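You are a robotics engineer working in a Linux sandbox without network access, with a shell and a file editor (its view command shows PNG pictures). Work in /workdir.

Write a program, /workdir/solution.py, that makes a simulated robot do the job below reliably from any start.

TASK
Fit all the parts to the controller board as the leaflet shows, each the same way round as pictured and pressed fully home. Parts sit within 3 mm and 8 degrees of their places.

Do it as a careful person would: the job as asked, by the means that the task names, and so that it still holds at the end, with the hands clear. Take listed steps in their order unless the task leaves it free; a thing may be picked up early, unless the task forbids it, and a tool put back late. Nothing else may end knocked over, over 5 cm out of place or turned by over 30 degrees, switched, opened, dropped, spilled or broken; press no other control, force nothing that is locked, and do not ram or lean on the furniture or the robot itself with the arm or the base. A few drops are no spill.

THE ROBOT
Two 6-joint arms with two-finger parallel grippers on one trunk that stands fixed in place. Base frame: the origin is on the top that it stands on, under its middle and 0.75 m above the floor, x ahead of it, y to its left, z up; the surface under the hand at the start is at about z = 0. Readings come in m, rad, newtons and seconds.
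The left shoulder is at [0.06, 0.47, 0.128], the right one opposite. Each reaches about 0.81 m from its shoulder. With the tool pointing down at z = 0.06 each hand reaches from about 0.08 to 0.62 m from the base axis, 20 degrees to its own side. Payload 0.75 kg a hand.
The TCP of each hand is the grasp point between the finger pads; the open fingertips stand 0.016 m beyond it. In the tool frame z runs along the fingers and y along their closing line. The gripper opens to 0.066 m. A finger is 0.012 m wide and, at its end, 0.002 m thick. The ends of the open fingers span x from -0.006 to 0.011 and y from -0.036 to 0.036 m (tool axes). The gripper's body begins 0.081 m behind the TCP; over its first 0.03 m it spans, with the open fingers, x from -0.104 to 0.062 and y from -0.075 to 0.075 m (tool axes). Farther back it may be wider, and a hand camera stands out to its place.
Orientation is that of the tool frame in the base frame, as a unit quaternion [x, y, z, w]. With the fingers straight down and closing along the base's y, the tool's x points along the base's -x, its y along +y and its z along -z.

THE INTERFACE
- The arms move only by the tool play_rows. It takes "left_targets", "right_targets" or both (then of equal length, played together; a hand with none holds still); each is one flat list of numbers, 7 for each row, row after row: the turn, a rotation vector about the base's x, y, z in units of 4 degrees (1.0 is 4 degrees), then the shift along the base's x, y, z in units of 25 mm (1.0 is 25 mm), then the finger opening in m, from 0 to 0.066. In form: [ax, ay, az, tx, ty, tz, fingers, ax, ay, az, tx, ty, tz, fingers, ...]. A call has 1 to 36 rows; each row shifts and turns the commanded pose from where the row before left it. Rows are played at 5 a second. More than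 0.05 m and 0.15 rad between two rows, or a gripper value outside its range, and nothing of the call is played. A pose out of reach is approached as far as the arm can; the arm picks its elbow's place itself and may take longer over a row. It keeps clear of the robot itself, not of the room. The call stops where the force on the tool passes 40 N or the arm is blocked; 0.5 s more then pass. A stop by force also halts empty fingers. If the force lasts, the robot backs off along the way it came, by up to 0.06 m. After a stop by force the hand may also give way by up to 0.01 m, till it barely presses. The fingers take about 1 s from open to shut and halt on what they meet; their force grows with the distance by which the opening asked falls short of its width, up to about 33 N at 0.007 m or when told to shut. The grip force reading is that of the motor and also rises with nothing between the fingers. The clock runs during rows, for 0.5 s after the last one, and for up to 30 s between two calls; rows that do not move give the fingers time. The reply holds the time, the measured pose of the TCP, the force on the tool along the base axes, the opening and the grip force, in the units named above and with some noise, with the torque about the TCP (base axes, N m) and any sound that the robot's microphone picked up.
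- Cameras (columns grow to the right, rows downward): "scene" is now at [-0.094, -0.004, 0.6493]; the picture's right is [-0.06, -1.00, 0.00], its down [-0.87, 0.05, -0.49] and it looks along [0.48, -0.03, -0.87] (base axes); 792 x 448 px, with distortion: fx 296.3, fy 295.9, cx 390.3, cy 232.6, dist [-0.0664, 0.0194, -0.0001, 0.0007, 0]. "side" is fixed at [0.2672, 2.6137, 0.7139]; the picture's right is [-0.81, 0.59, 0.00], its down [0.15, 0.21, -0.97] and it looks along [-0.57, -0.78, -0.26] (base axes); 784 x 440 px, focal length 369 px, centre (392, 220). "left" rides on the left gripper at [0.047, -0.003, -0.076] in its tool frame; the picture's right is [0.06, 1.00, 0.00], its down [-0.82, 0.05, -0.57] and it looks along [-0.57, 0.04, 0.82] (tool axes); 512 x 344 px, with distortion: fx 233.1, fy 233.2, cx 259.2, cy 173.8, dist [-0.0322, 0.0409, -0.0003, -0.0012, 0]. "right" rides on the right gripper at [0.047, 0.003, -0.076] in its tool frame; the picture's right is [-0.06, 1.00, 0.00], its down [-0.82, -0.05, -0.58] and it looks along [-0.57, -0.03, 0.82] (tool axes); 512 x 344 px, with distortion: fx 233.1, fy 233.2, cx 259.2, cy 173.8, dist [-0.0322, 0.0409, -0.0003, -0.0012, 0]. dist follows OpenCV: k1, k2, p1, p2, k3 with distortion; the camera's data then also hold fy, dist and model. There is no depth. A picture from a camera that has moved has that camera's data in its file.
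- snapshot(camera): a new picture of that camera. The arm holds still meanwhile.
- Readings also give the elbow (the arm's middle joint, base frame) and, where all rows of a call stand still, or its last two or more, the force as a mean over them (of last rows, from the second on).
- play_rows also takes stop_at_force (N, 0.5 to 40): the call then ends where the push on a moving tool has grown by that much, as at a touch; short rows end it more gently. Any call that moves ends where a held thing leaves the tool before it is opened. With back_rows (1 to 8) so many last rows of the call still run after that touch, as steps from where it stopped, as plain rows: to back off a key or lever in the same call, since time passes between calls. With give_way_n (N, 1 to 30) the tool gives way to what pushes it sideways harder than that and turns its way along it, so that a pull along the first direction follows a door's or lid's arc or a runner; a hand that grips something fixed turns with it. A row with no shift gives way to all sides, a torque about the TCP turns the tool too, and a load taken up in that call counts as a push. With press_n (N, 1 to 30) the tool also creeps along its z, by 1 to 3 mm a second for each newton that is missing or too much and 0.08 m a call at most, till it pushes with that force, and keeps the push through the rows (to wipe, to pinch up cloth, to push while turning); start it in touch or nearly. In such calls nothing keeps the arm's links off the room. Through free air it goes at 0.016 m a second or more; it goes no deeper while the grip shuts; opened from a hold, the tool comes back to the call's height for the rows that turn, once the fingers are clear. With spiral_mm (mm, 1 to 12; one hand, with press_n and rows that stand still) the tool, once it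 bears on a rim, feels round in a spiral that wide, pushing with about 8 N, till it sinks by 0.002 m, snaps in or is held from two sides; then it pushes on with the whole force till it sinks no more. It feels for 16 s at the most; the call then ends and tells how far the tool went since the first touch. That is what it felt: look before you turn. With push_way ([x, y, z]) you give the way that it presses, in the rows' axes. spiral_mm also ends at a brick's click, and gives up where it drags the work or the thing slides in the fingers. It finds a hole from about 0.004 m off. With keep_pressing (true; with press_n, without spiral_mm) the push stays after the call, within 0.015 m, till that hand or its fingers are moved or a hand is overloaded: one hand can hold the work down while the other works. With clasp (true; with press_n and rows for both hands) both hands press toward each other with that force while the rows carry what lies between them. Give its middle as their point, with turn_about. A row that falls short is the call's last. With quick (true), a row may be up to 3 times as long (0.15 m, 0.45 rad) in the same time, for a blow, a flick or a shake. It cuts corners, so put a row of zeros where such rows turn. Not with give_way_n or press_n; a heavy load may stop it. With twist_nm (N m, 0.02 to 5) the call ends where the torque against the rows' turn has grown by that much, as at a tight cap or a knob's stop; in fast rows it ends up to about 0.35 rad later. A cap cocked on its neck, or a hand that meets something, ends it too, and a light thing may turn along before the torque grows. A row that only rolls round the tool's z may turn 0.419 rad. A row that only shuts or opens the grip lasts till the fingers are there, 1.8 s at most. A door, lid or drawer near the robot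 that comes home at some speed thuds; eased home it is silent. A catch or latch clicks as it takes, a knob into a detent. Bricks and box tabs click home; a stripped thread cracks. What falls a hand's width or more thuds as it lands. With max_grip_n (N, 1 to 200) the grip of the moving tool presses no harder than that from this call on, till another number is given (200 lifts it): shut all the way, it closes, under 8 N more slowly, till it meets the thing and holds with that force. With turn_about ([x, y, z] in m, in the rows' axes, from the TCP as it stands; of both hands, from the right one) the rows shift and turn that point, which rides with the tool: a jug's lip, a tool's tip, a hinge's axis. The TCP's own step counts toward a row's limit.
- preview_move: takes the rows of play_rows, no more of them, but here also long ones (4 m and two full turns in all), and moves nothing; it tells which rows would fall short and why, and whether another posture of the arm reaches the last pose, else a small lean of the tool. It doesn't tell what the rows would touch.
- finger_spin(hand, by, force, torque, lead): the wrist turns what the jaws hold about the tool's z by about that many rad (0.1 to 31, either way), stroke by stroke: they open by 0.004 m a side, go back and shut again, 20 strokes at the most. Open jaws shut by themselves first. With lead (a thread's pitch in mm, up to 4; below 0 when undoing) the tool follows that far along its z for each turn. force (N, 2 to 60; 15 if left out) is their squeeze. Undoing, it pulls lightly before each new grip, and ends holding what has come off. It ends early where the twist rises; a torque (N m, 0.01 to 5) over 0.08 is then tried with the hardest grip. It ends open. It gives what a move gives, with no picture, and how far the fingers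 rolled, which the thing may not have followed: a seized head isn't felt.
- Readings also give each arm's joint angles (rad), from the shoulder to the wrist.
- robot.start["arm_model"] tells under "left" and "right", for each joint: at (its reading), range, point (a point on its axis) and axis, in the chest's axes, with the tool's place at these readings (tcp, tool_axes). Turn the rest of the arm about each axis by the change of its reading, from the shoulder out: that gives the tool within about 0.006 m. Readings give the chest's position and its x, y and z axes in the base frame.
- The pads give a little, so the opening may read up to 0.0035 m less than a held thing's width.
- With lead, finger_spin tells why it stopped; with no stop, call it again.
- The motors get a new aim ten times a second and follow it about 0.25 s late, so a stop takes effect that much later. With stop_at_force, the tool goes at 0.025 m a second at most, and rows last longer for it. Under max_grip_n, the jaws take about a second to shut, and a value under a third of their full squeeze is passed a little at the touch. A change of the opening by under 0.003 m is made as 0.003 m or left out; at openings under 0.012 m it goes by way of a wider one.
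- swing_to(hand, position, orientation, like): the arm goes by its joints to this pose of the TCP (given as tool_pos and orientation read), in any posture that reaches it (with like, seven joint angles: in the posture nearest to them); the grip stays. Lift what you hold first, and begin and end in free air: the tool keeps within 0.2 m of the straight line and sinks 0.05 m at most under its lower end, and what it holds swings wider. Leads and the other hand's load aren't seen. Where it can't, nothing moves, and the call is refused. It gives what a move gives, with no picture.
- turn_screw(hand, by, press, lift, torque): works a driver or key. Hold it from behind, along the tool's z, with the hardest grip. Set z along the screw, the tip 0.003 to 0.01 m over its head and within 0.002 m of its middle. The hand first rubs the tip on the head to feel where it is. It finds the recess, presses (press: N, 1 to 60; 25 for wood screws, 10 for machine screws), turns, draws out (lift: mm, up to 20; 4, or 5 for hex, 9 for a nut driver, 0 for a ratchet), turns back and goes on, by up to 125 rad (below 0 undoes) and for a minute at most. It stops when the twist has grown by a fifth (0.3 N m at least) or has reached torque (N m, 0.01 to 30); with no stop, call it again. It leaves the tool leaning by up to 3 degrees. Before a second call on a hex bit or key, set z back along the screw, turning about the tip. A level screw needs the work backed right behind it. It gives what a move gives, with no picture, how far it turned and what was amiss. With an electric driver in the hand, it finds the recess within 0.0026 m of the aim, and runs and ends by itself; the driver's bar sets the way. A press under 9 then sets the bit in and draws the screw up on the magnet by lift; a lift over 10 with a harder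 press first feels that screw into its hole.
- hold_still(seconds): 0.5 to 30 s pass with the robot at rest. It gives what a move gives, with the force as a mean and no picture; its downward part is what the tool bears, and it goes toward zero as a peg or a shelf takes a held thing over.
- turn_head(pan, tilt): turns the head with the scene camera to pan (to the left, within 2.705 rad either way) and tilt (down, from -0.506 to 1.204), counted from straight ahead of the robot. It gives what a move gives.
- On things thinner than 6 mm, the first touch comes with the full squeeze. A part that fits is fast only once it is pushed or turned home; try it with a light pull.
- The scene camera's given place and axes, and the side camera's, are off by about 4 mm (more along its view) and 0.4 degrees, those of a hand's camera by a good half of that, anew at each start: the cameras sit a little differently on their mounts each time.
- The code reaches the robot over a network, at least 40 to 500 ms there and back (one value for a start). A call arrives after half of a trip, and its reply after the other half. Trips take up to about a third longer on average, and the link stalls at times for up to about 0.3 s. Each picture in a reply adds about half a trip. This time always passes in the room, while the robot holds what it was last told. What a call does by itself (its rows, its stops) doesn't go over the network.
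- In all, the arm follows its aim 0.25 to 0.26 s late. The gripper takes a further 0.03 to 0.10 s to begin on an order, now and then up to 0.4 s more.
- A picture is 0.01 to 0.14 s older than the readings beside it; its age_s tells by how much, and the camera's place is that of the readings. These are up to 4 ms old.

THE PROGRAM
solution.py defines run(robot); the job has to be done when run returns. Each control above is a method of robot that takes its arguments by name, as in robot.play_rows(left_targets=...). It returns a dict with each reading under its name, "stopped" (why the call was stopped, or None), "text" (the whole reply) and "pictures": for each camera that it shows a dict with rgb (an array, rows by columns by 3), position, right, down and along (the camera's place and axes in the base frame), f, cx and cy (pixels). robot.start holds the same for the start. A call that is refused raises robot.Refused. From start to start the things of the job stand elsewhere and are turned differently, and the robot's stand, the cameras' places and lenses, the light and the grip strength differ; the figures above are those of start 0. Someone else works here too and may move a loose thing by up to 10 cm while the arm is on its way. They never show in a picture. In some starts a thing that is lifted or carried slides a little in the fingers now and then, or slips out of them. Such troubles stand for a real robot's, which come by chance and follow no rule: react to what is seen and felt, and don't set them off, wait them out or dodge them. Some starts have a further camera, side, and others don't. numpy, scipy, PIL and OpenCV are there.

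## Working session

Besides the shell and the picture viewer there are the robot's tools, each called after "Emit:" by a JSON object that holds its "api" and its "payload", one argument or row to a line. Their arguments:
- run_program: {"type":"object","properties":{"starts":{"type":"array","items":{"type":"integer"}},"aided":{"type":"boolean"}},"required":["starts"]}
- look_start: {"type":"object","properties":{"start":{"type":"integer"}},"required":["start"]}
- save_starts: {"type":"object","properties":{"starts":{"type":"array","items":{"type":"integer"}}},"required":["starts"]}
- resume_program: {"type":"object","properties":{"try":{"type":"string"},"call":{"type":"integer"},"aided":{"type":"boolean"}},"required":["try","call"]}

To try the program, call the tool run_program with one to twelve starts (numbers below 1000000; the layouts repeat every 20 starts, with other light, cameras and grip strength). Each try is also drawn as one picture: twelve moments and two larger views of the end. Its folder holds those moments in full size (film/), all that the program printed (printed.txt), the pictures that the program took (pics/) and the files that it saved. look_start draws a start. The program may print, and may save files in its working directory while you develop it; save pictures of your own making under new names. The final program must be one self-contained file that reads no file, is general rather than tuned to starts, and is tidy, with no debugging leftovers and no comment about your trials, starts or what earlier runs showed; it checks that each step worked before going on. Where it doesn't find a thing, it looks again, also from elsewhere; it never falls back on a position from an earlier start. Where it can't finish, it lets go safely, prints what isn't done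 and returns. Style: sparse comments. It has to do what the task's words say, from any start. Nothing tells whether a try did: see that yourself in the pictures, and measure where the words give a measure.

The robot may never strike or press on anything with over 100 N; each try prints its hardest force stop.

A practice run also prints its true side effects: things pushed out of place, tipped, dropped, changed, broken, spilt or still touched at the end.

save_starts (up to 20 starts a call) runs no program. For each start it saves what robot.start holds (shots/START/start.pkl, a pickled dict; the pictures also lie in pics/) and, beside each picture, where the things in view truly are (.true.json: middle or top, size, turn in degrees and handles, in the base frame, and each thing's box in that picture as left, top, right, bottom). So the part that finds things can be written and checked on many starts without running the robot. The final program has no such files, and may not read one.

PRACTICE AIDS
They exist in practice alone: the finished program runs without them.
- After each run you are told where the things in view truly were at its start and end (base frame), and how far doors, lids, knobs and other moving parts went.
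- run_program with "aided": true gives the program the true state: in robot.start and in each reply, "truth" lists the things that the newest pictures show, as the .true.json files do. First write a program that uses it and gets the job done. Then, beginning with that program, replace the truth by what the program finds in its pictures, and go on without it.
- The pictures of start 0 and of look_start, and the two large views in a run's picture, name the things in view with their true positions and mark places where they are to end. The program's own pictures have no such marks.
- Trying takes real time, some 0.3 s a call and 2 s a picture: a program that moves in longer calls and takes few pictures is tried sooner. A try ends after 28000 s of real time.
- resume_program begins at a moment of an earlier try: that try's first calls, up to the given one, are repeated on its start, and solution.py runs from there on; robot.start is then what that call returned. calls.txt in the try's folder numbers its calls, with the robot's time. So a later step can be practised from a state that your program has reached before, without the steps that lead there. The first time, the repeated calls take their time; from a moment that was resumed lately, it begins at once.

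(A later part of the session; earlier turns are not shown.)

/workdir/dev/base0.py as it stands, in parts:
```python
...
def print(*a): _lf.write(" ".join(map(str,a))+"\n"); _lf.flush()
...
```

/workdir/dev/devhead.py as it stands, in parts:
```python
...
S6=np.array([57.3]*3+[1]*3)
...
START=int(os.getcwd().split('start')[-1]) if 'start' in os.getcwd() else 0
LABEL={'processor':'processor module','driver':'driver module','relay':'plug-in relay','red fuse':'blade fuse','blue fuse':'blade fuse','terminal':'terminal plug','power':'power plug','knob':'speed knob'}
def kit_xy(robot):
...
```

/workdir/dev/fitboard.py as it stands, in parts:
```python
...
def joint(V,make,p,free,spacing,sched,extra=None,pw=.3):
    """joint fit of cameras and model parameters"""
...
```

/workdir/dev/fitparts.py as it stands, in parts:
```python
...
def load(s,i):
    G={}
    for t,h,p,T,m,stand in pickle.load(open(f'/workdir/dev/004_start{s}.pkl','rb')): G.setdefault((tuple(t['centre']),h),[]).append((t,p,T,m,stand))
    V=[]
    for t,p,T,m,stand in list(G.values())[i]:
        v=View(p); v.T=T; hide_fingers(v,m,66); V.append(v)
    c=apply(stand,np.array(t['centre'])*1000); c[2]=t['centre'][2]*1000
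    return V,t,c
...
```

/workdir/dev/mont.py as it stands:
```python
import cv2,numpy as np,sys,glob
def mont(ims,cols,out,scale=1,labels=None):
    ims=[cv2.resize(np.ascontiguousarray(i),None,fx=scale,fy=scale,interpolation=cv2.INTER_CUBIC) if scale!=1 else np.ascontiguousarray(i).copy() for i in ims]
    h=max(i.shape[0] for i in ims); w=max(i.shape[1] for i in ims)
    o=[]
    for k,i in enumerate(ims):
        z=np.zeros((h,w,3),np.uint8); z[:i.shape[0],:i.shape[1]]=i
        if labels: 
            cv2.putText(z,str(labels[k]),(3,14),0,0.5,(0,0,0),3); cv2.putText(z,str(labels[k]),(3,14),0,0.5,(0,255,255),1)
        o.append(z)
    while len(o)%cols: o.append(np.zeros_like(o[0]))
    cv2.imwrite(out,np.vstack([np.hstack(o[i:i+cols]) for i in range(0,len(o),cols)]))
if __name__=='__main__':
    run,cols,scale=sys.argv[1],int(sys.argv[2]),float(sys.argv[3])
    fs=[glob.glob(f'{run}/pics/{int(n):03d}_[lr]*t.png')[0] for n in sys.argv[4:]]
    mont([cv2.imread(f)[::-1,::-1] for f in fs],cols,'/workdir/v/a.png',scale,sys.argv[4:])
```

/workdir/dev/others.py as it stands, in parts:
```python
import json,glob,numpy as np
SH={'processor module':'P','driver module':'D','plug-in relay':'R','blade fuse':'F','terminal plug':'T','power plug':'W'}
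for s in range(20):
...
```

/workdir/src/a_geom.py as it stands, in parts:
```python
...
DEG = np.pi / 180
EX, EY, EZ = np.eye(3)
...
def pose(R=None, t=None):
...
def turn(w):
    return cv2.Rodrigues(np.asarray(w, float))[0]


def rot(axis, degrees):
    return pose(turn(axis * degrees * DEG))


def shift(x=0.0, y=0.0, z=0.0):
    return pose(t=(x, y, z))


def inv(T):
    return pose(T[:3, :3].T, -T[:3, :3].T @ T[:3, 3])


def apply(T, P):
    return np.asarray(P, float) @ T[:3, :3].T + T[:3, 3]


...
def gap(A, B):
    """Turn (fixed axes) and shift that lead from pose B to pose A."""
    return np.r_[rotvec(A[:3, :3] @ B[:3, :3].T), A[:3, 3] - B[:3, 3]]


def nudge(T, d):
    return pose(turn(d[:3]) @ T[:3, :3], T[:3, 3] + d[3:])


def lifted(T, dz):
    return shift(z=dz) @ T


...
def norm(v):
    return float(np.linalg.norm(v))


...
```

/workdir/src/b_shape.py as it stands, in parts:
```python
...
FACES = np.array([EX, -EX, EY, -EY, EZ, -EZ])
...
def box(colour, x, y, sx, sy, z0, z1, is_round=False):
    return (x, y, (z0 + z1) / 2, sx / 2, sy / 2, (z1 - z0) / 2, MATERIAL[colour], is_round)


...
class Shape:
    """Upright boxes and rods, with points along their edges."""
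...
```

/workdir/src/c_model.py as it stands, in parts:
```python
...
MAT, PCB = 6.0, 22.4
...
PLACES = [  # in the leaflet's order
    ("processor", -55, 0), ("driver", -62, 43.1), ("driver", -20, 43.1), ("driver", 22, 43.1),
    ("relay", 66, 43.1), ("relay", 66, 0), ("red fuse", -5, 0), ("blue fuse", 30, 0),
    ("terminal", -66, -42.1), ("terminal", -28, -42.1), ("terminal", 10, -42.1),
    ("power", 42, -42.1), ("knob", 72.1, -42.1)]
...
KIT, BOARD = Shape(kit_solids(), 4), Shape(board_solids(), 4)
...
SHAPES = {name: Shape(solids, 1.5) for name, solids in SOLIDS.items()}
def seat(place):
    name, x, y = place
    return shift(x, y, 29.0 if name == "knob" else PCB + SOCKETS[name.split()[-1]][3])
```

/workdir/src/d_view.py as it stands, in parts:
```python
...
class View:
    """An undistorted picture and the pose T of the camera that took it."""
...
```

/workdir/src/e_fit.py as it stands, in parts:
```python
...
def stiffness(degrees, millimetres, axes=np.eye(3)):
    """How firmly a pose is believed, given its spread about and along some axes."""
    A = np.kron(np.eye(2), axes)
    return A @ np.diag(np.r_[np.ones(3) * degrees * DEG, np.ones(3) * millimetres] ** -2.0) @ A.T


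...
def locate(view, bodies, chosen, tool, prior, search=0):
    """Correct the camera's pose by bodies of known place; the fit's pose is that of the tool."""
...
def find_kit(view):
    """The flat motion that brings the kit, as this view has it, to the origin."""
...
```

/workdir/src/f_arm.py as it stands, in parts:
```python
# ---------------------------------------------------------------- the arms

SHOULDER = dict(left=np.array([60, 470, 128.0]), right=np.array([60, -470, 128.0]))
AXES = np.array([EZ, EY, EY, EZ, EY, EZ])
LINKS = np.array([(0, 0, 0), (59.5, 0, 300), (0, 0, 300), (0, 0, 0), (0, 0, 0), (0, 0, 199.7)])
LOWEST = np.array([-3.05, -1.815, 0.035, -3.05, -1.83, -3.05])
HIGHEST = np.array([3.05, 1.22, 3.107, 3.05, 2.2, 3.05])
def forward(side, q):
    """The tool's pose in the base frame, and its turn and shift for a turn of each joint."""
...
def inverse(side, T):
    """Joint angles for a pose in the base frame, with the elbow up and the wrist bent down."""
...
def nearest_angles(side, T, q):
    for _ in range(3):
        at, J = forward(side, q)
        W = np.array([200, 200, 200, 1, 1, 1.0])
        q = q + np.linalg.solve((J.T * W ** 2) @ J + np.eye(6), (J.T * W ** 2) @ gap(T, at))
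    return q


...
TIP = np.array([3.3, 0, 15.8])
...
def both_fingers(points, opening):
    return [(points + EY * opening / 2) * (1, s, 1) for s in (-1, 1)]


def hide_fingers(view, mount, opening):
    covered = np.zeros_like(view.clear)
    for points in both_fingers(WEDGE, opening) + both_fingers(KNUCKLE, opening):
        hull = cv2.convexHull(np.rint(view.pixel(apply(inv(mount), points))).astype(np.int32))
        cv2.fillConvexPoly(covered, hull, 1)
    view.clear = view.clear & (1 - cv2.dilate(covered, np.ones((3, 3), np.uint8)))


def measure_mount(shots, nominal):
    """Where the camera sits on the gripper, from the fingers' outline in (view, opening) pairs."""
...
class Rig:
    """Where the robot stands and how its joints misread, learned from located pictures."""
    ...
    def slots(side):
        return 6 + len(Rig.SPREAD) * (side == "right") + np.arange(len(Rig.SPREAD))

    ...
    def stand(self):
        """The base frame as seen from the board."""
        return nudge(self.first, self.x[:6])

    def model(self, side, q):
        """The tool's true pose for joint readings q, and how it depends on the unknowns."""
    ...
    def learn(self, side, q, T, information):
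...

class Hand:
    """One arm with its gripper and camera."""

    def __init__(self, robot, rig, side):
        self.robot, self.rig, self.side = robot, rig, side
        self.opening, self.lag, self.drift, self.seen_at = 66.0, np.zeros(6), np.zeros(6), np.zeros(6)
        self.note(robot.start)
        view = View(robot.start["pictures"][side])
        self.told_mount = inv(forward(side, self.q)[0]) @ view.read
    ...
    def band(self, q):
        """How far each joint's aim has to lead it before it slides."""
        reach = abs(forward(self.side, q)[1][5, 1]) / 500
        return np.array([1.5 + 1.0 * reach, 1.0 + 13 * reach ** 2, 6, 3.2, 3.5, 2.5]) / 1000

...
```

View /workdir/v/a.png

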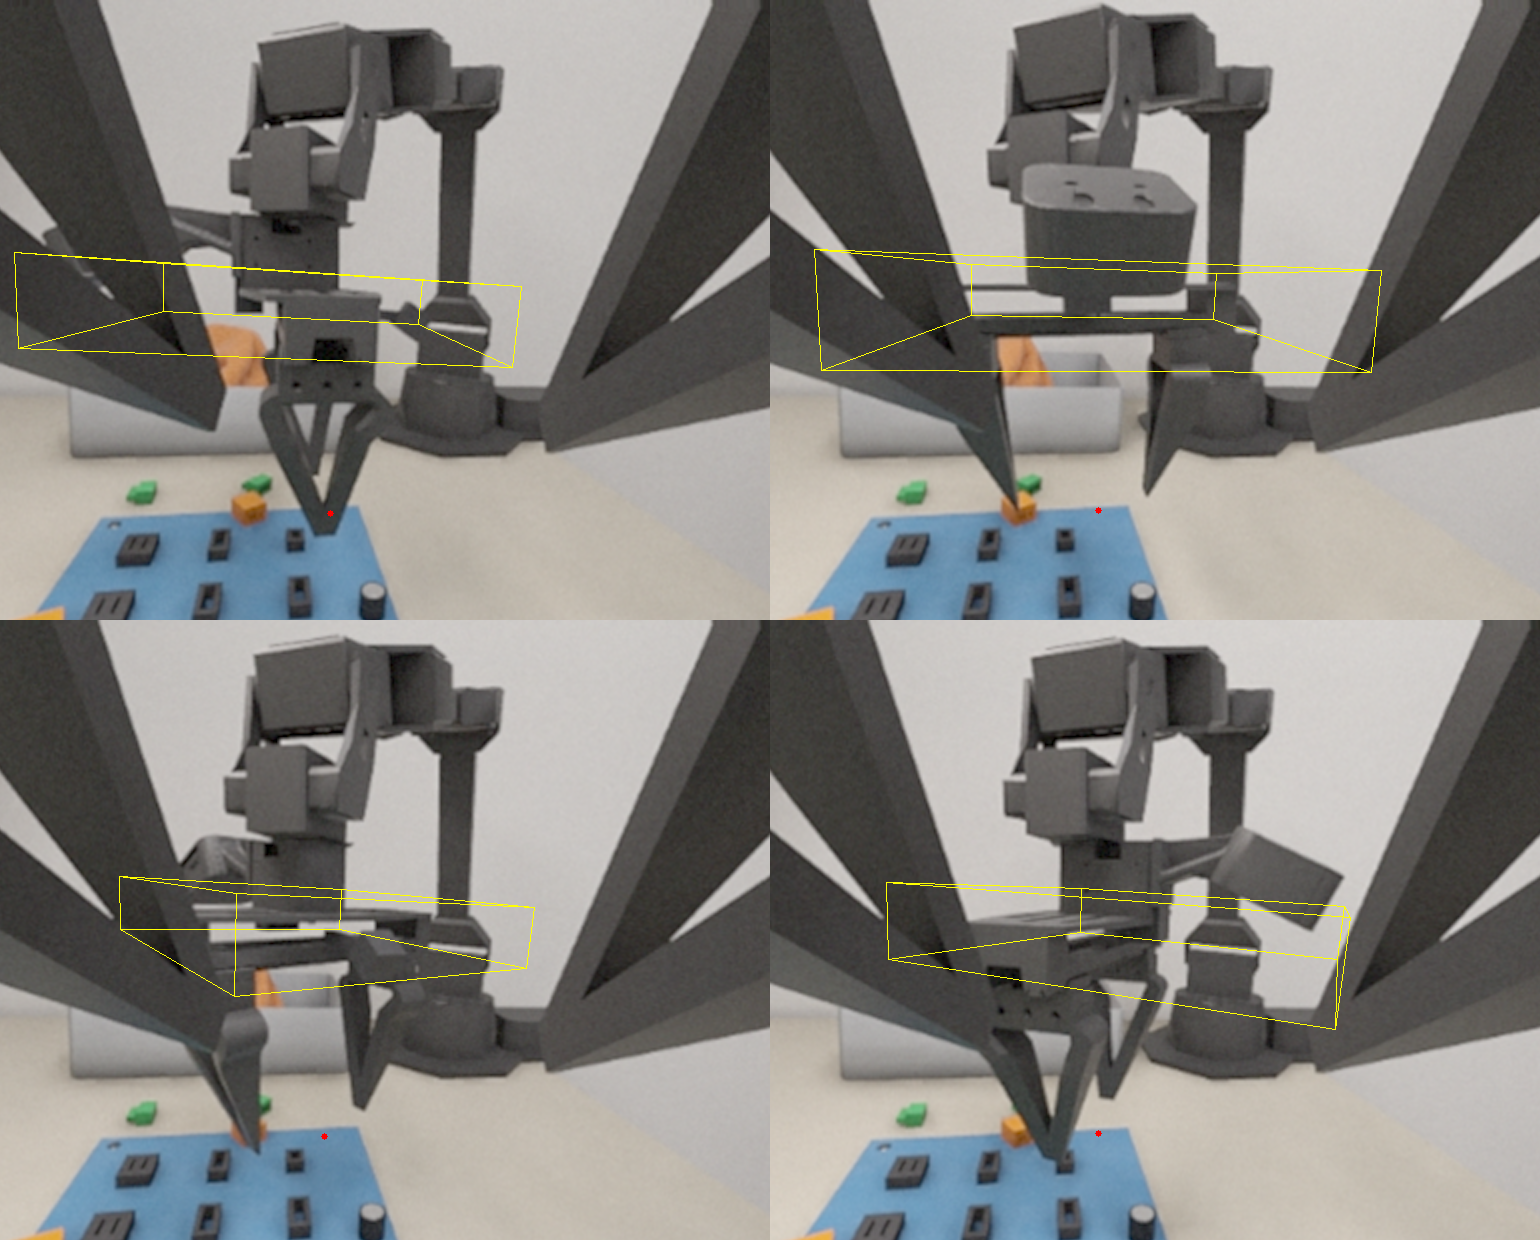

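```bash
cd /workdir && python3 - <<'E'
s=open('src/f_arm.py').read()
a=s.index('class Hand:')
s=s[:a]+'''def band(side, q):
    """How far each joint's aim has to lead it before it slides."""
    reach = abs(forward(side, q)[1][5, 1]) / 500
    return np.array([1.5 + reach, 1.0 + 13 * reach ** 2, 5, 3.0, 3.2, 2.3]) / 1000


def between(side, a, b, ease=False):
    """Joint angles from a to b, near enough to each other for a row each."""
    J = np.stack([forward(side, a + t * (b - a))[1] @ (b - a) for t in (0, 0.25, 0.5, 0.75, 1)])
    angle, length = np.linalg.norm(J[:, :3], axis=1).max(), np.linalg.norm(J[:, 3:], axis=1).max()
    n = int(max(angle / 0.115, length / 33)) + 1
    ts = list(np.arange(1, n) / n)
    if ease:
        ts += [1 - left / length for left in (17, 9, 4.5, 2, 0.7) if left < 0.7 * length / n]
    return [a + t * (b - a) for t in ts + [1]]


class Hand:
    """One arm with its gripper and camera."""
    SAG = np.array([0, 0.9, 0.9, 0, 0, 0])
    SPRING = np.array([43, 265, 227, 10.4, 37, 10.4]) * 1000

    def __init__(self, robot, rig, side):
        self.robot, self.rig, self.side = robot, rig, side
        self.opening, self.heard, self.stopped = 66.0, "", None
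        self.lag, self.drift, self.seen_at = np.zeros((3, 6))
        self.note(robot.start)
        view = View(robot.start["pictures"][side])
        self.told_mount = inv(forward(side, self.q)[0]) @ view.read
        self.mount = measure_mount([(view, self.width)], self.told_mount)

    def note(self, reply):
        side = self.side
        a, s = reply[side + "_joint angles"], 1 if side == "right" else -1
        q = np.array([s * a[0], a[1], a[3], s * a[4], a[5], s * a[6]])
        read = pose(Rotation.from_quat(reply[side + "_orientation"]).as_matrix(),
                    1000 * np.array(reply[side + "_tool_pos"]))
        T, J = forward(side, q)
        A = J.T * np.array([1000, 1000, 1000, 10, 10, 10]) ** 2
        self.q = q + np.linalg.solve(A @ J + np.eye(6) * 1600 ** 2, A @ gap(read, T))
        self.width, self.squeeze = 1000 * reply[side + "_opening"], reply[side + "_grasp_force"]
        self.force = self.rig.stand[:3, :3] @ reply[side + "_force"]

    def pose_at(self, q):
        near = np.exp(-np.sum((q - self.seen_at) ** 2) / 0.5 ** 2)
        return nudge(self.rig.model(self.side, q)[0], near * self.drift)

    @property
    def tool(self):
        return self.pose_at(self.q)

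    def rough_angles(self, T):
        q = inverse(self.side, inv(self.rig.stand) @ T)
        return None if q is None else q - self.rig.x[self.rig.slots(self.side)[:6]]

    def angles(self, T):
        """The joint readings at which the tool truly has the pose T, or None."""
        q = self.rough_angles(T)
        for _ in range(3):
            if q is not None:
                q = inverse(self.side, forward(self.side, q)[0] @ inv(self.pose_at(q)) @ T)
        return q

    def slopes(self, point):
        """Turn and shift of a point that rides with the tool, for a turn of each joint."""
        J = np.kron(np.eye(2), self.rig.stand[:3, :3]) @ forward(self.side, self.q)[1]
        J[3:] += np.cross(J[:3].T, point - self.tool[:3, 3]).T
        return J

    def play(self, aims, opening=None, **options):
        """Lead the arm's aim through joint angles, one to a row."""
        side = self.side
        self.opening = self.opening if opening is None else opening
        sag = self.SAG * band(side, self.q)
        poses = [forward(side, q - sag)[0] for q in [self.q + self.lag] + list(aims)]
        rows = [np.r_[gap(B, A) / np.repeat([4 * DEG, 25], 3), self.opening / 1000] for A, B in zip(poses, poses[1:])]
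        for first in range(0, len(rows), 36):
            reply = self.robot.play_rows(**{side + "_targets": np.ravel(rows[first:first + 36]).tolist()}, **options)
            self.heard += "".join(line for line in reply["text"].splitlines() if line.startswith("heard"))
            self.stopped = reply["stopped"]
            if self.stopped:
                break
        self.note(reply)

    def go(self, *goals, ease=True, opening=None, **options):
        """Move through joint angles, with each joint's aim ahead of it by its friction."""
        start, q, lag, aims, travel = self.q, self.q, self.lag, [], np.zeros(6)
        for goal in goals:
            width = band(self.side, goal)
            ahead = np.where(np.abs(goal - q) > 0.0005 + 0.2 * width, np.sign(goal - q) * width, lag)
            leg = between(self.side, q, goal, ease and goal is goals[-1])
            aims += [(q + leg[0] + lag + ahead) / 2] * bool(np.abs(ahead - lag).max() > 0.004) + [a + ahead for a in leg]
            travel += np.abs(goal - q)
            q, lag = goal, ahead
        self.play(aims + aims[-1:], opening, **options)
        moved, stuck = self.q - start, (aims[-1] - self.q).clip(-width, width)
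        self.lag = np.where(travel > 0.025, lag, np.where(np.abs(moved) > 0.002, np.sign(moved) * width, stuck))
        if self.stopped:
            self.lag = np.zeros(6)

    def near(self, T):
        """Joint angles for a pose close by. The shoulder's friction is large, so it isn't reversed for little."""
        q = self.angles(T)
        if q is None:
            raise Trouble("out of reach")
        d = q - self.q
        if d[1] * self.lag[1] <= 0 and abs(d[1]) < 0.009:
            J = self.slopes(apply(self.tool, TIP)) / np.array([0.6 * DEG] * 3 + [0.3, 0.3, 1.2])[:, None]
            free = [0, 2, 3, 4, 5]
            d[free], d[1] = d[free] + np.linalg.lstsq(J[:, free], J[:, 1] * d[1], rcond=None)[0], 0
        return self.q + d

    def miss(self, T):
        return gap(self.tool @ shift(*TIP), T @ shift(*TIP))

    def reach(self, T, flat=1.0, height=2.0, degrees=1.0, tries=3):
        """Bring the fingertips to a pose close by, within some millimetres sideways and in height."""
        for _ in range(tries):
            self.go(self.near(T))
            miss = self.miss(T)
            log('      reach', miss * S6)  # dev
            if self.stopped or (norm(miss[3:5]) < flat and abs(miss[5]) < height and norm(miss[:3]) < degrees * DEG):
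                break

    def grip(self, opening):
        self.play([self.q + self.lag], opening)

    def lean_on(self, point, forces):
        """Aim beyond what the tool touches, by as much as the joints yield to these downward forces."""
        yields = -self.slopes(point)[5] / self.SPRING
        self.play([self.q + self.lag + force * yields for force in forces])

    def look(self, bodies, fixed):
        """Take a picture and place its camera by the things of known place in it."""
        view = View(self.robot.snapshot(camera=self.side)["pictures"][self.side])
        hide_fingers(view, self.mount, self.width)
        self.q = nearest_angles(self.side, view.read @ inv(self.told_mount), self.q)
        T, doubt = self.rig.model(self.side, self.q)[0], self.rig.doubt(self.side, self.q)
        spread = np.sqrt(np.diag(doubt))
        pixels = 300 * (norm(spread[:3]) + norm(spread[3:]) / 150)
        view.T = T @ self.mount
        if norm(spread[3:]) > 60:
            T = find_kit(view) @ T
            view.T, doubt = T @ self.mount, np.linalg.inv(stiffness(4, 25))
        fit = locate(view, bodies, fixed, T, np.linalg.inv(doubt), int(min(pixels, 25)))
        view.located = fit.quality > 0.35 and fit.support > 25
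        if view.located:
            self.rig.learn(self.side, self.q, fit.T, fit.information)
            self.seen_at, self.drift = self.q, gap(fit.T, self.rig.model(self.side, self.q)[0])
        view.T, view.fit = self.tool @ self.mount, fit
        return view


'''
s=s.replace('''# ---------------------------------------------------------------- the arms
''','''# ---------------------------------------------------------------- the arms

class Trouble(Exception):
    """A step didn't work out."""

''')
open('src/f_arm.py','w').write(s)
E
cat > src/g_room.py <<'E'
# ---------------------------------------------------------------- the room

def block(xs, ys, zs, spacing):
    """Points on the faces of a box."""
    axes = [np.linspace(a, b, int(abs(b - a) / spacing) + 2) for a, b in (xs, ys, zs)]
    P = np.stack(np.meshgrid(*axes), -1).reshape(-1, 3)
    return P[((P == P.min(0)) | (P == P.max(0))).sum(1) > 1]


FINGER = np.array([(x, y, TIP[2] - s) for s in (0, 3, 7, 12, 18, 26, 36, 48, 62, 76)
                   for x in np.linspace(-1.6 - 0.37 * s, 8.2 + 0.3 * s, 3 + (s > 10) + (s > 30))
                   for y in (0.1 + 0.09 * s, min(1.9 + 0.44 * s, 34))])
PALM = np.vstack([block((-23, 23), (-72, 72), (-113, -74), 16), block((30, 62), (-15, 15), (-105, -74), 16),
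                  block((-106, -60), (-24, 24), (-140, -101), 17), block((-122, -121), (-24, 24), (-130, -118), 20),
                  block((-30, 30), (-36, 36), (-235, -130), 40)])
SHEET = Shape([box("silk", 0, 0, 420, 3, 0, 297)], 4)
SHEET_LEAN = rot(EX, -27)


class Part:
    def __init__(self, name, T):
        self.name, self.shape, self.T, self.place = name, SHAPES[name], T, None

    @property
    def middle(self):
        return apply(self.T, self.shape.centre)


class Room:
    """What is known to stand where."""

    def __init__(self, rig):
        self.rig, self.board, self.parts = rig, np.eye(4), []
        self.leaflet = shift(0, 125) @ SHEET_LEAN

    def bodies(self):
        return [(KIT, np.eye(4)), (BOARD, self.board)] + [(part.shape, part.T) for part in self.parts]

    def number(self, part):
        return 2 + self.parts.index(part)

    def on_board(self):
        return [1] + [self.number(part) for part in self.parts if part.place]

    def move_board(self, T):
        for part in self.parts:
            if part.place:
                part.T = T @ inv(self.board) @ part.T
        self.board = T

    def floor(self, P):
        """The height of the table, the mat or the board under points."""
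        on = np.abs(apply(inv(self.board), P)[..., :2] - (0, 0.9))
        return np.select([(on < (91, 62)).all(-1), (on < (100, 70)).all(-1),
                          (np.abs(P[..., :2] - (0, 0.9)) < (291, 106)).all(-1)], [PCB, 13.3, MAT], 0.0)


class Obstacles:
    """The room as boxes, to tell how freely a hand stands among them."""

    def __init__(self, room, but=None):
        self.room, stand = room, room.rig.stand
        boxes = [(shift(0, 0, -50), (2000, 2000, 50)), (shift(0, 0.9), (290, 105, MAT))]
        boxes += [(T @ shift(*mid), half) for shape, T in room.bodies()[:2] for mid, half in zip(shape.mid, shape.half)
                  if half[2] > 0.7 and half[0] < 200]
        boxes += [(part.T @ shift(*part.shape.centre), part.shape.size / 2) for part in room.parts if part is not but]
        boxes += [(room.leaflet @ shift(0, 50, 148), (215, 52, 150)),
                  (shift(600), (205, 250, 90)), (shift(-600), (210, 250, 25)),
                  (stand, (30, 30, 700)), (stand, (60, 60, 40))]
        boxes += [(stand @ shift(*at[:2]), (105, 105, 90)) for at in SHOULDER.values()]
        backs = np.array([inv(T) for T, _ in boxes], np.float32)
        self.R, self.t = backs[:, :3, :3].transpose(1, 0, 2).reshape(-1, 3), backs[:, :3, 3].T.reshape(-1, 1)
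        self.half = np.array([half for _, half in boxes], np.float32).T.reshape(-1, 1)

    def distances(self, P):
        out = (np.abs(self.R @ P.T.astype(np.float32) + self.t) - self.half).reshape(3, -1, len(P))
        return np.sqrt((np.maximum(out, 0) ** 2).sum(0))

    def leeway(self, T, opening, side, q, load=None):
        """The least gap to the room, as a share of the gap that each bit of the arm ought to keep."""
        fingers = np.vstack(both_fingers(FINGER, opening))
        P = apply(T, np.vstack([fingers, PALM] + ([] if load is None else [load])))
        wrist = apply(T, -LINKS[5])
        elbow = apply(self.room.rig.stand, SHOULDER[side] + turn(EZ * q[0]) @ turn(EY * q[1]) @ LINKS[1])
        gaps = self.distances(np.vstack([P, wrist + np.arange(0, 1.1, 0.25)[:, None] * (elbow - wrist)]))
        gaps[:2, :len(fingers)] += 3 * (fingers[:, 2] > 5)
        gaps = gaps.min(0)
        wanted = np.r_[2.5 + 0.08 * (TIP[2] - fingers[:, 2]), np.full(len(P) - len(fingers), 12)]
        return min((gaps[:-5] / wanted).min(), (gaps[-5:].min() - 45) / 20)


# ---------------------------------------------------------------- planning

HOLDS = {  # for a grip along the part's x and along its y: its middle and its width
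    "processor": (((0, 0, 3.2), 44), ((0, 0, 3.2), 18.4)), "driver": (((0, 0, 4.5), 20.2), ((1, 0, 11), 12.8)),
    "relay": (((0, 0, 12), 19.9), ((0, 0, 12), 15.5)), "red fuse": (((0, 0, 7), 19), ((0, 0, 8), 4)),
    "blue fuse": (((0, 0, 7), 19), ((0, 0, 8), 4)), "terminal": (((0, 0, 8), 21.1), ((0, 0, 8), 13.5)),
    "power": (((0, 0, 8), 11), ((0, 0, 8), 13.5)), "knob": (((0, 0, 9), 17), ((0, 0, 9), 17))}
SLANTS = [s * a for a in (20, 42, 48, 66, 90, 114, 132, 138, 160) for s in (-1, 1)] + [0, 180]
SIDE_TILT = dict(processor=13.7, driver=4.8)
UPRIGHT, OVERTURNED = 5, 4


class Grasp:
    """A way to hold a part: the fingers close along one of its axes and slant about that axis."""

    def __init__(self, name, axis, sign, slant):
        middle, self.width = HOLDS[name][axis]
        self.axis, self.sign, self.slant = axis, sign, slant
        y, z = sign * np.eye(3)[axis], -turn(np.eye(3)[axis] * slant * DEG) @ EZ
        self.tool = pose(np.c_[np.cross(y, z), y, z], middle + 2 * z) @ shift(*-TIP)
        self.opening = self.width + 10 + 2.5 * (name == "driver" and axis == 1)
        self.least_height = 0.3 if "fuse" in name else 2.0

    def at(self, T, room):
        """The tool's pose for a part at T, raised where the fingertips would meet the floor."""
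        tool = T @ self.tool
        tips = apply(tool, np.vstack(both_fingers(FINGER[:6], self.opening)))
        return lifted(tool, max(0, (room.floor(tips) + self.least_height - tips[:, 2]).max()))


def resting(name, face):
    """The pose of a part that lies on one of its faces, with its middle over the origin."""
    R = [rot(EY, 90), rot(EY, -90), rot(EX, -90), rot(EX, 90), rot(EX, 180), np.eye(4)][face]
    if face in (2, 3):
        R = rot(EX, SIDE_TILT.get(name, 0) * (1 if face == 3 else -1)) @ R
    x, y, _ = apply(R, SHAPES[name].centre)
    return shift(-x, -y, -apply(R, SHAPES[name].corners)[..., 2].min()) @ R


def face_down(T):
    return int((FACES @ T[2, :3]).argmin())


def joint_leeway(q):
    return min(((HIGHEST - q) / 0.3).min(), ((q - LOWEST) / 0.3).min(), (q[4] - 0.25) / 0.4,
               (q[2] - 0.42) / 0.3, (2.3 - abs(q[3])) / 0.4)


def effort(hand, T, opening, obstacles):
    """How unwelcome a pose of the tool is."""
    slant = np.arccos(np.clip(-T[2, 2], -1, 1)) / DEG
    q = hand.rough_angles(T) if slant < 58 and abs(T[2, 1]) < 0.6 else None
    joints = -1 if q is None else joint_leeway(q)
    room = -1 if joints < 0.3 else obstacles.leeway(T, opening, hand.side, q)
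    if room < 0.2:
        return np.inf
    return 0.15 * (slant / 50) ** 2 + 1.5 * max(0, 1 - joints) ** 2 + 3 * max(0, 1 - room) ** 2 + 0.05 * (1.5 - q[2])


class Plan:
    """The next grasp of a part and where it is to go: into its place, or onto the table to be taken anew."""

    def __init__(self, room, hands, part, place, shunned=()):
        name, obstacles = part.name, Obstacles(room, part)
        fuse = "fuse" in name
        ways = [(hand, Grasp(name, axis, sign, slant))
                for hand in hands for axis in (0, 1) for sign in (-1, 1) for slant in SLANTS]

        def efforts(T, chosen=ways):
            return np.array([effort(hand, grasp.at(T, room), grasp.opening, obstacles)
                             if (hand, grasp) in chosen and (T[2, :3] @ grasp.tool[:3, 2]) < -0.5 else np.inf
                             for hand, grasp in ways])

        seats = [room.board @ seat(place) @ rot(EZ, a) for a in ((0, 180) if fuse else (0,))]
        fit_for_seating = [way for way in ways if way[1].slant == 0 or (fuse and way[1].axis == 0)]
        seating = np.array([efforts(T, fit_for_seating) for T in seats])
        left, goals = seating.min(0), [seats[k] for k in seating.argmin(0)]
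        final = np.ones(len(ways), bool)
        first = efforts(part.T) + [sum(2.0 for key in shunned if key == self.key(*way)) for way in ways]
        if (first + left).min() > 1.2:
            down = face_down(part.T)
            faces = {2, 3} if fuse else {down, UPRIGHT} | ({2, 3} if down == OVERTURNED else set())
            stops = [shift(*spot) @ rot(EZ, yaw) @ resting(name, face)
                     for spot in self.spots(room, obstacles) for yaw in range(0, 360, 30) for face in faces]
            table = np.array([efforts(T) for T in stops])
            for _ in range(4):
                through = table + 1 + (table + left).min(1, keepdims=True)
                for k in np.flatnonzero(through.min(0) < left - 1e-9):
                    left[k], goals[k], final[k] = through[:, k].min(), stops[through[:, k].argmin()], False
        k = (first + left).argmin()
        self.cost, (self.hand, self.grasp), self.goal, self.final = (first + left)[k], ways[k], goals[k], final[k]

    @staticmethod
    def key(hand, grasp):
        return hand.side, grasp.axis, grasp.sign, grasp.slant

    @staticmethod
    def spots(room, obstacles):
        """Free bits of table between the robot and the mat."""
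        middle = room.rig.stand[0, 3]
        spots = np.array([(middle + x, -152, 0) for x in (-170, -75, 0, 75, 170)])
        return spots[obstacles.distances(spots + 8 * EZ)[2:].min(0) > 32]


E
cat > dev/t19.py <<'E'
from lib import *
import builtins
log=print
class FakeHand(Hand):
    def __init__(s,rig,side): s.rig,s.side=rig,side; s.drift=np.zeros(6); s.seen_at=np.zeros(6)
NAME={'processor module':'processor','driver module':'driver','plug-in relay':'relay','blade fuse':'red fuse','terminal plug':'terminal','power plug':'power','speed knob':'knob'}
def truth_room(s):
    seen={}
    for f in glob.glob(f'/workdir/shots/{s}/pics/*.true.json'):
        t=json.load(open(f)); t=t if isinstance(t,list) else t['things']
        for x in t: seen[(x['name'],tuple(x['centre']))]=x
    kit=[x for x in seen.values() if x['name']=='controller kit board'][0]; k=np.array(kit['centre'])*1000
    rig=Rig(); rig.x[3]=k[1]; rig.x[4]=5.9; room=Room(rig)
    for x in seen.values():
        c=np.array([-(x['centre'][1]*1000-k[1]),x['centre'][0]*1000-k[0]+.9,x['centre'][2]*1000])
        if x['name'] in NAME:
            n=NAME[x['name']]; R=rot(EZ,x['yaw']+90)@(rot(EY,x['tilt']) if n=='power' else rot(EX,x['tilt']))
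            room.parts.append(Part(n,shift(*c)@R@shift(*-SHAPES[n].centre)))
        if 'leaflet' in x['name']: room.leaflet=shift(c[0],c[1])@rot(EZ,x['yaw']+90)@shift(0,-96)@SHEET_LEAN
    return rig,room
if __name__=='__main__':
  for s in map(int,sys.argv[1:]):
    rig,room=truth_room(s); H=[FakeHand(rig,x) for x in('left','right')]; out=[]
    for place in PLACES:
        c=[p for p in room.parts if p.name.split()[-1]==place[0].split()[-1] and not p.place]
        if not c: continue
        p=c[0]; txt='%s(%d,%d,f%d)'%(place[0],*p.middle[:2],face_down(p.T)); t0=time.time()
        for i in range(5):
            pl=Plan(room,H,p,place)
            if pl.cost==np.inf: txt+=' NONE'; break
            T=pl.grasp.at(p.T,room); txt+=' [%.1f %s%s%+d lean%d'%(pl.cost,pl.hand.side[0],'xy'[pl.grasp.axis],pl.grasp.slant,-np.arcsin(T[2,0])/DEG)
            p.T=pl.goal; txt+=']' if pl.final else ' >%d,f%d]'%(p.middle[0],face_down(p.T))
            if pl.final: break
        p.place=place; p.T=seat(place); print(s,txt,'%.1fs'%(time.time()-t0))
E
export OMP_NUM_THREADS=1; python3 dev/t19.py 0 3
```

```text
0 processor(-321,-49,f4) [4.5 lx-138 lean-42 >-240,f3] [2.5 lx-48 lean55 >-240,f5] [-0.0 ly+0 lean0] 10.5s
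0 driver(135,66,f3) [2.1 rx-90 lean-5 >99,f3] [1.2 rx-42 lean52 >99,f5] [-0.0 rx+0 lean0] 7.5s
0 driver(-305,39,f4) [2.4 lx-138 lean-42 >-240,f3] [1.2 lx-42 lean52 >4,f5] [0.0 ry+0 lean0] 11.0s
0 driver(-228,125,f4) [2.7 lx+132 lean48 >-240,f2] [1.2 lx+42 lean52 >4,f5] [-0.0 ry+0 lean0] 11.5s
0 relay(123,6,f3) [2.0 rx-90 lean0 >99,f3] [1.1 rx-48 lean-42 >99,f5] [-0.0 ry+0 lean0] 7.0s
0 relay(258,74,f3) NONE 3.4s
0 red fuse(-242,-12,f3) [1.3 lx-90 lean0 >-240,f3] [0.2 lx-48 lean42] 2.5s
0 blue fuse(-146,-8,f3) NONE 2.4s
0 terminal(320,18,f3) [3.1 rx-90 lean0 >99,f3] [1.1 rx-48 lean-42 >99,f5] [-0.0 ry+0 lean0] 7.4s
0 terminal(304,73,f3) [1.1 rx-42 lean48 >99,f5] [-0.0 ry+0 lean0] 4.1s
0 terminal(198,-8,f3) [2.1 rx-114 lean-24 >99,f3] [1.1 rx-48 lean-42 >99,f5] [-0.0 ry+0 lean0] 8.0s
0 power(198,66,f0) NONE 3.9s
0 knob(146,-99,f5) [-0.1 rx+0 lean0] 0.1s
3 processor(-313,49,f5) [-0.0 ly+0 lean0] 0.1s
3 driver(-134,20,f3) [2.1 lx-90 lean-5 >-140,f3] [1.1 lx-42 lean52 >-140,f5] [-0.0 lx+0 lean0] 8.4s
3 driver(-334,-10,f4) [2.5 lx+138 lean-42 >-140,f2] [1.2 lx+42 lean52 >-140,f5] [-0.0 lx+0 lean0] 13.3s
3 driver(-322,98,f3) [2.1 lx-90 lean-4 >-140,f3] [1.2 lx-42 lean52 >-140,f5] [-0.0 lx+0 lean0] 8.3s
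3 relay(134,72,f3) [2.1 rx-90 lean0 >199,f3] [1.1 rx-48 lean-42 >199,f5] [-0.0 ry+0 lean0] 9.1s
3 relay(-72,94,f3) [2.1 lx-90 lean0 >-140,f3] [1.1 lx-48 lean-42 >-140,f5] [0.0 ly+0 lean0] 8.5s
3 red fuse(-170,-20,f3) NONE 3.2s
3 blue fuse(-227,92,f3) [1.8 lx-90 lean0 >-140,f3] [0.8 lx-48 lean-42] 3.0s
3 terminal(212,84,f3) [2.1 rx-90 lean0 >199,f3] [1.2 rx-48 lean-42 >-45,f5] [-0.0 ly+0 lean0] 7.4s
3 terminal(326,73,f3) [1.3 rx-48 lean41 >199,f5] [0.0 ry+0 lean0] 3.6s
3 terminal(134,-10,f3) [2.1 rx-90 lean0 >199,f3] [1.1 rx-48 lean-42 >199,f5] [-0.0 ry+0 lean0] 7.2s
3 power(278,91,f0) [2.1 ry-90 lean0 >199,f0] [1.1 ry-48 lean-42 >199,f5] [-0.0 rx+0 lean0] 7.7s
3 knob(-107,-101,f5) [0.0 ly+0 lean0] 0.1s
```

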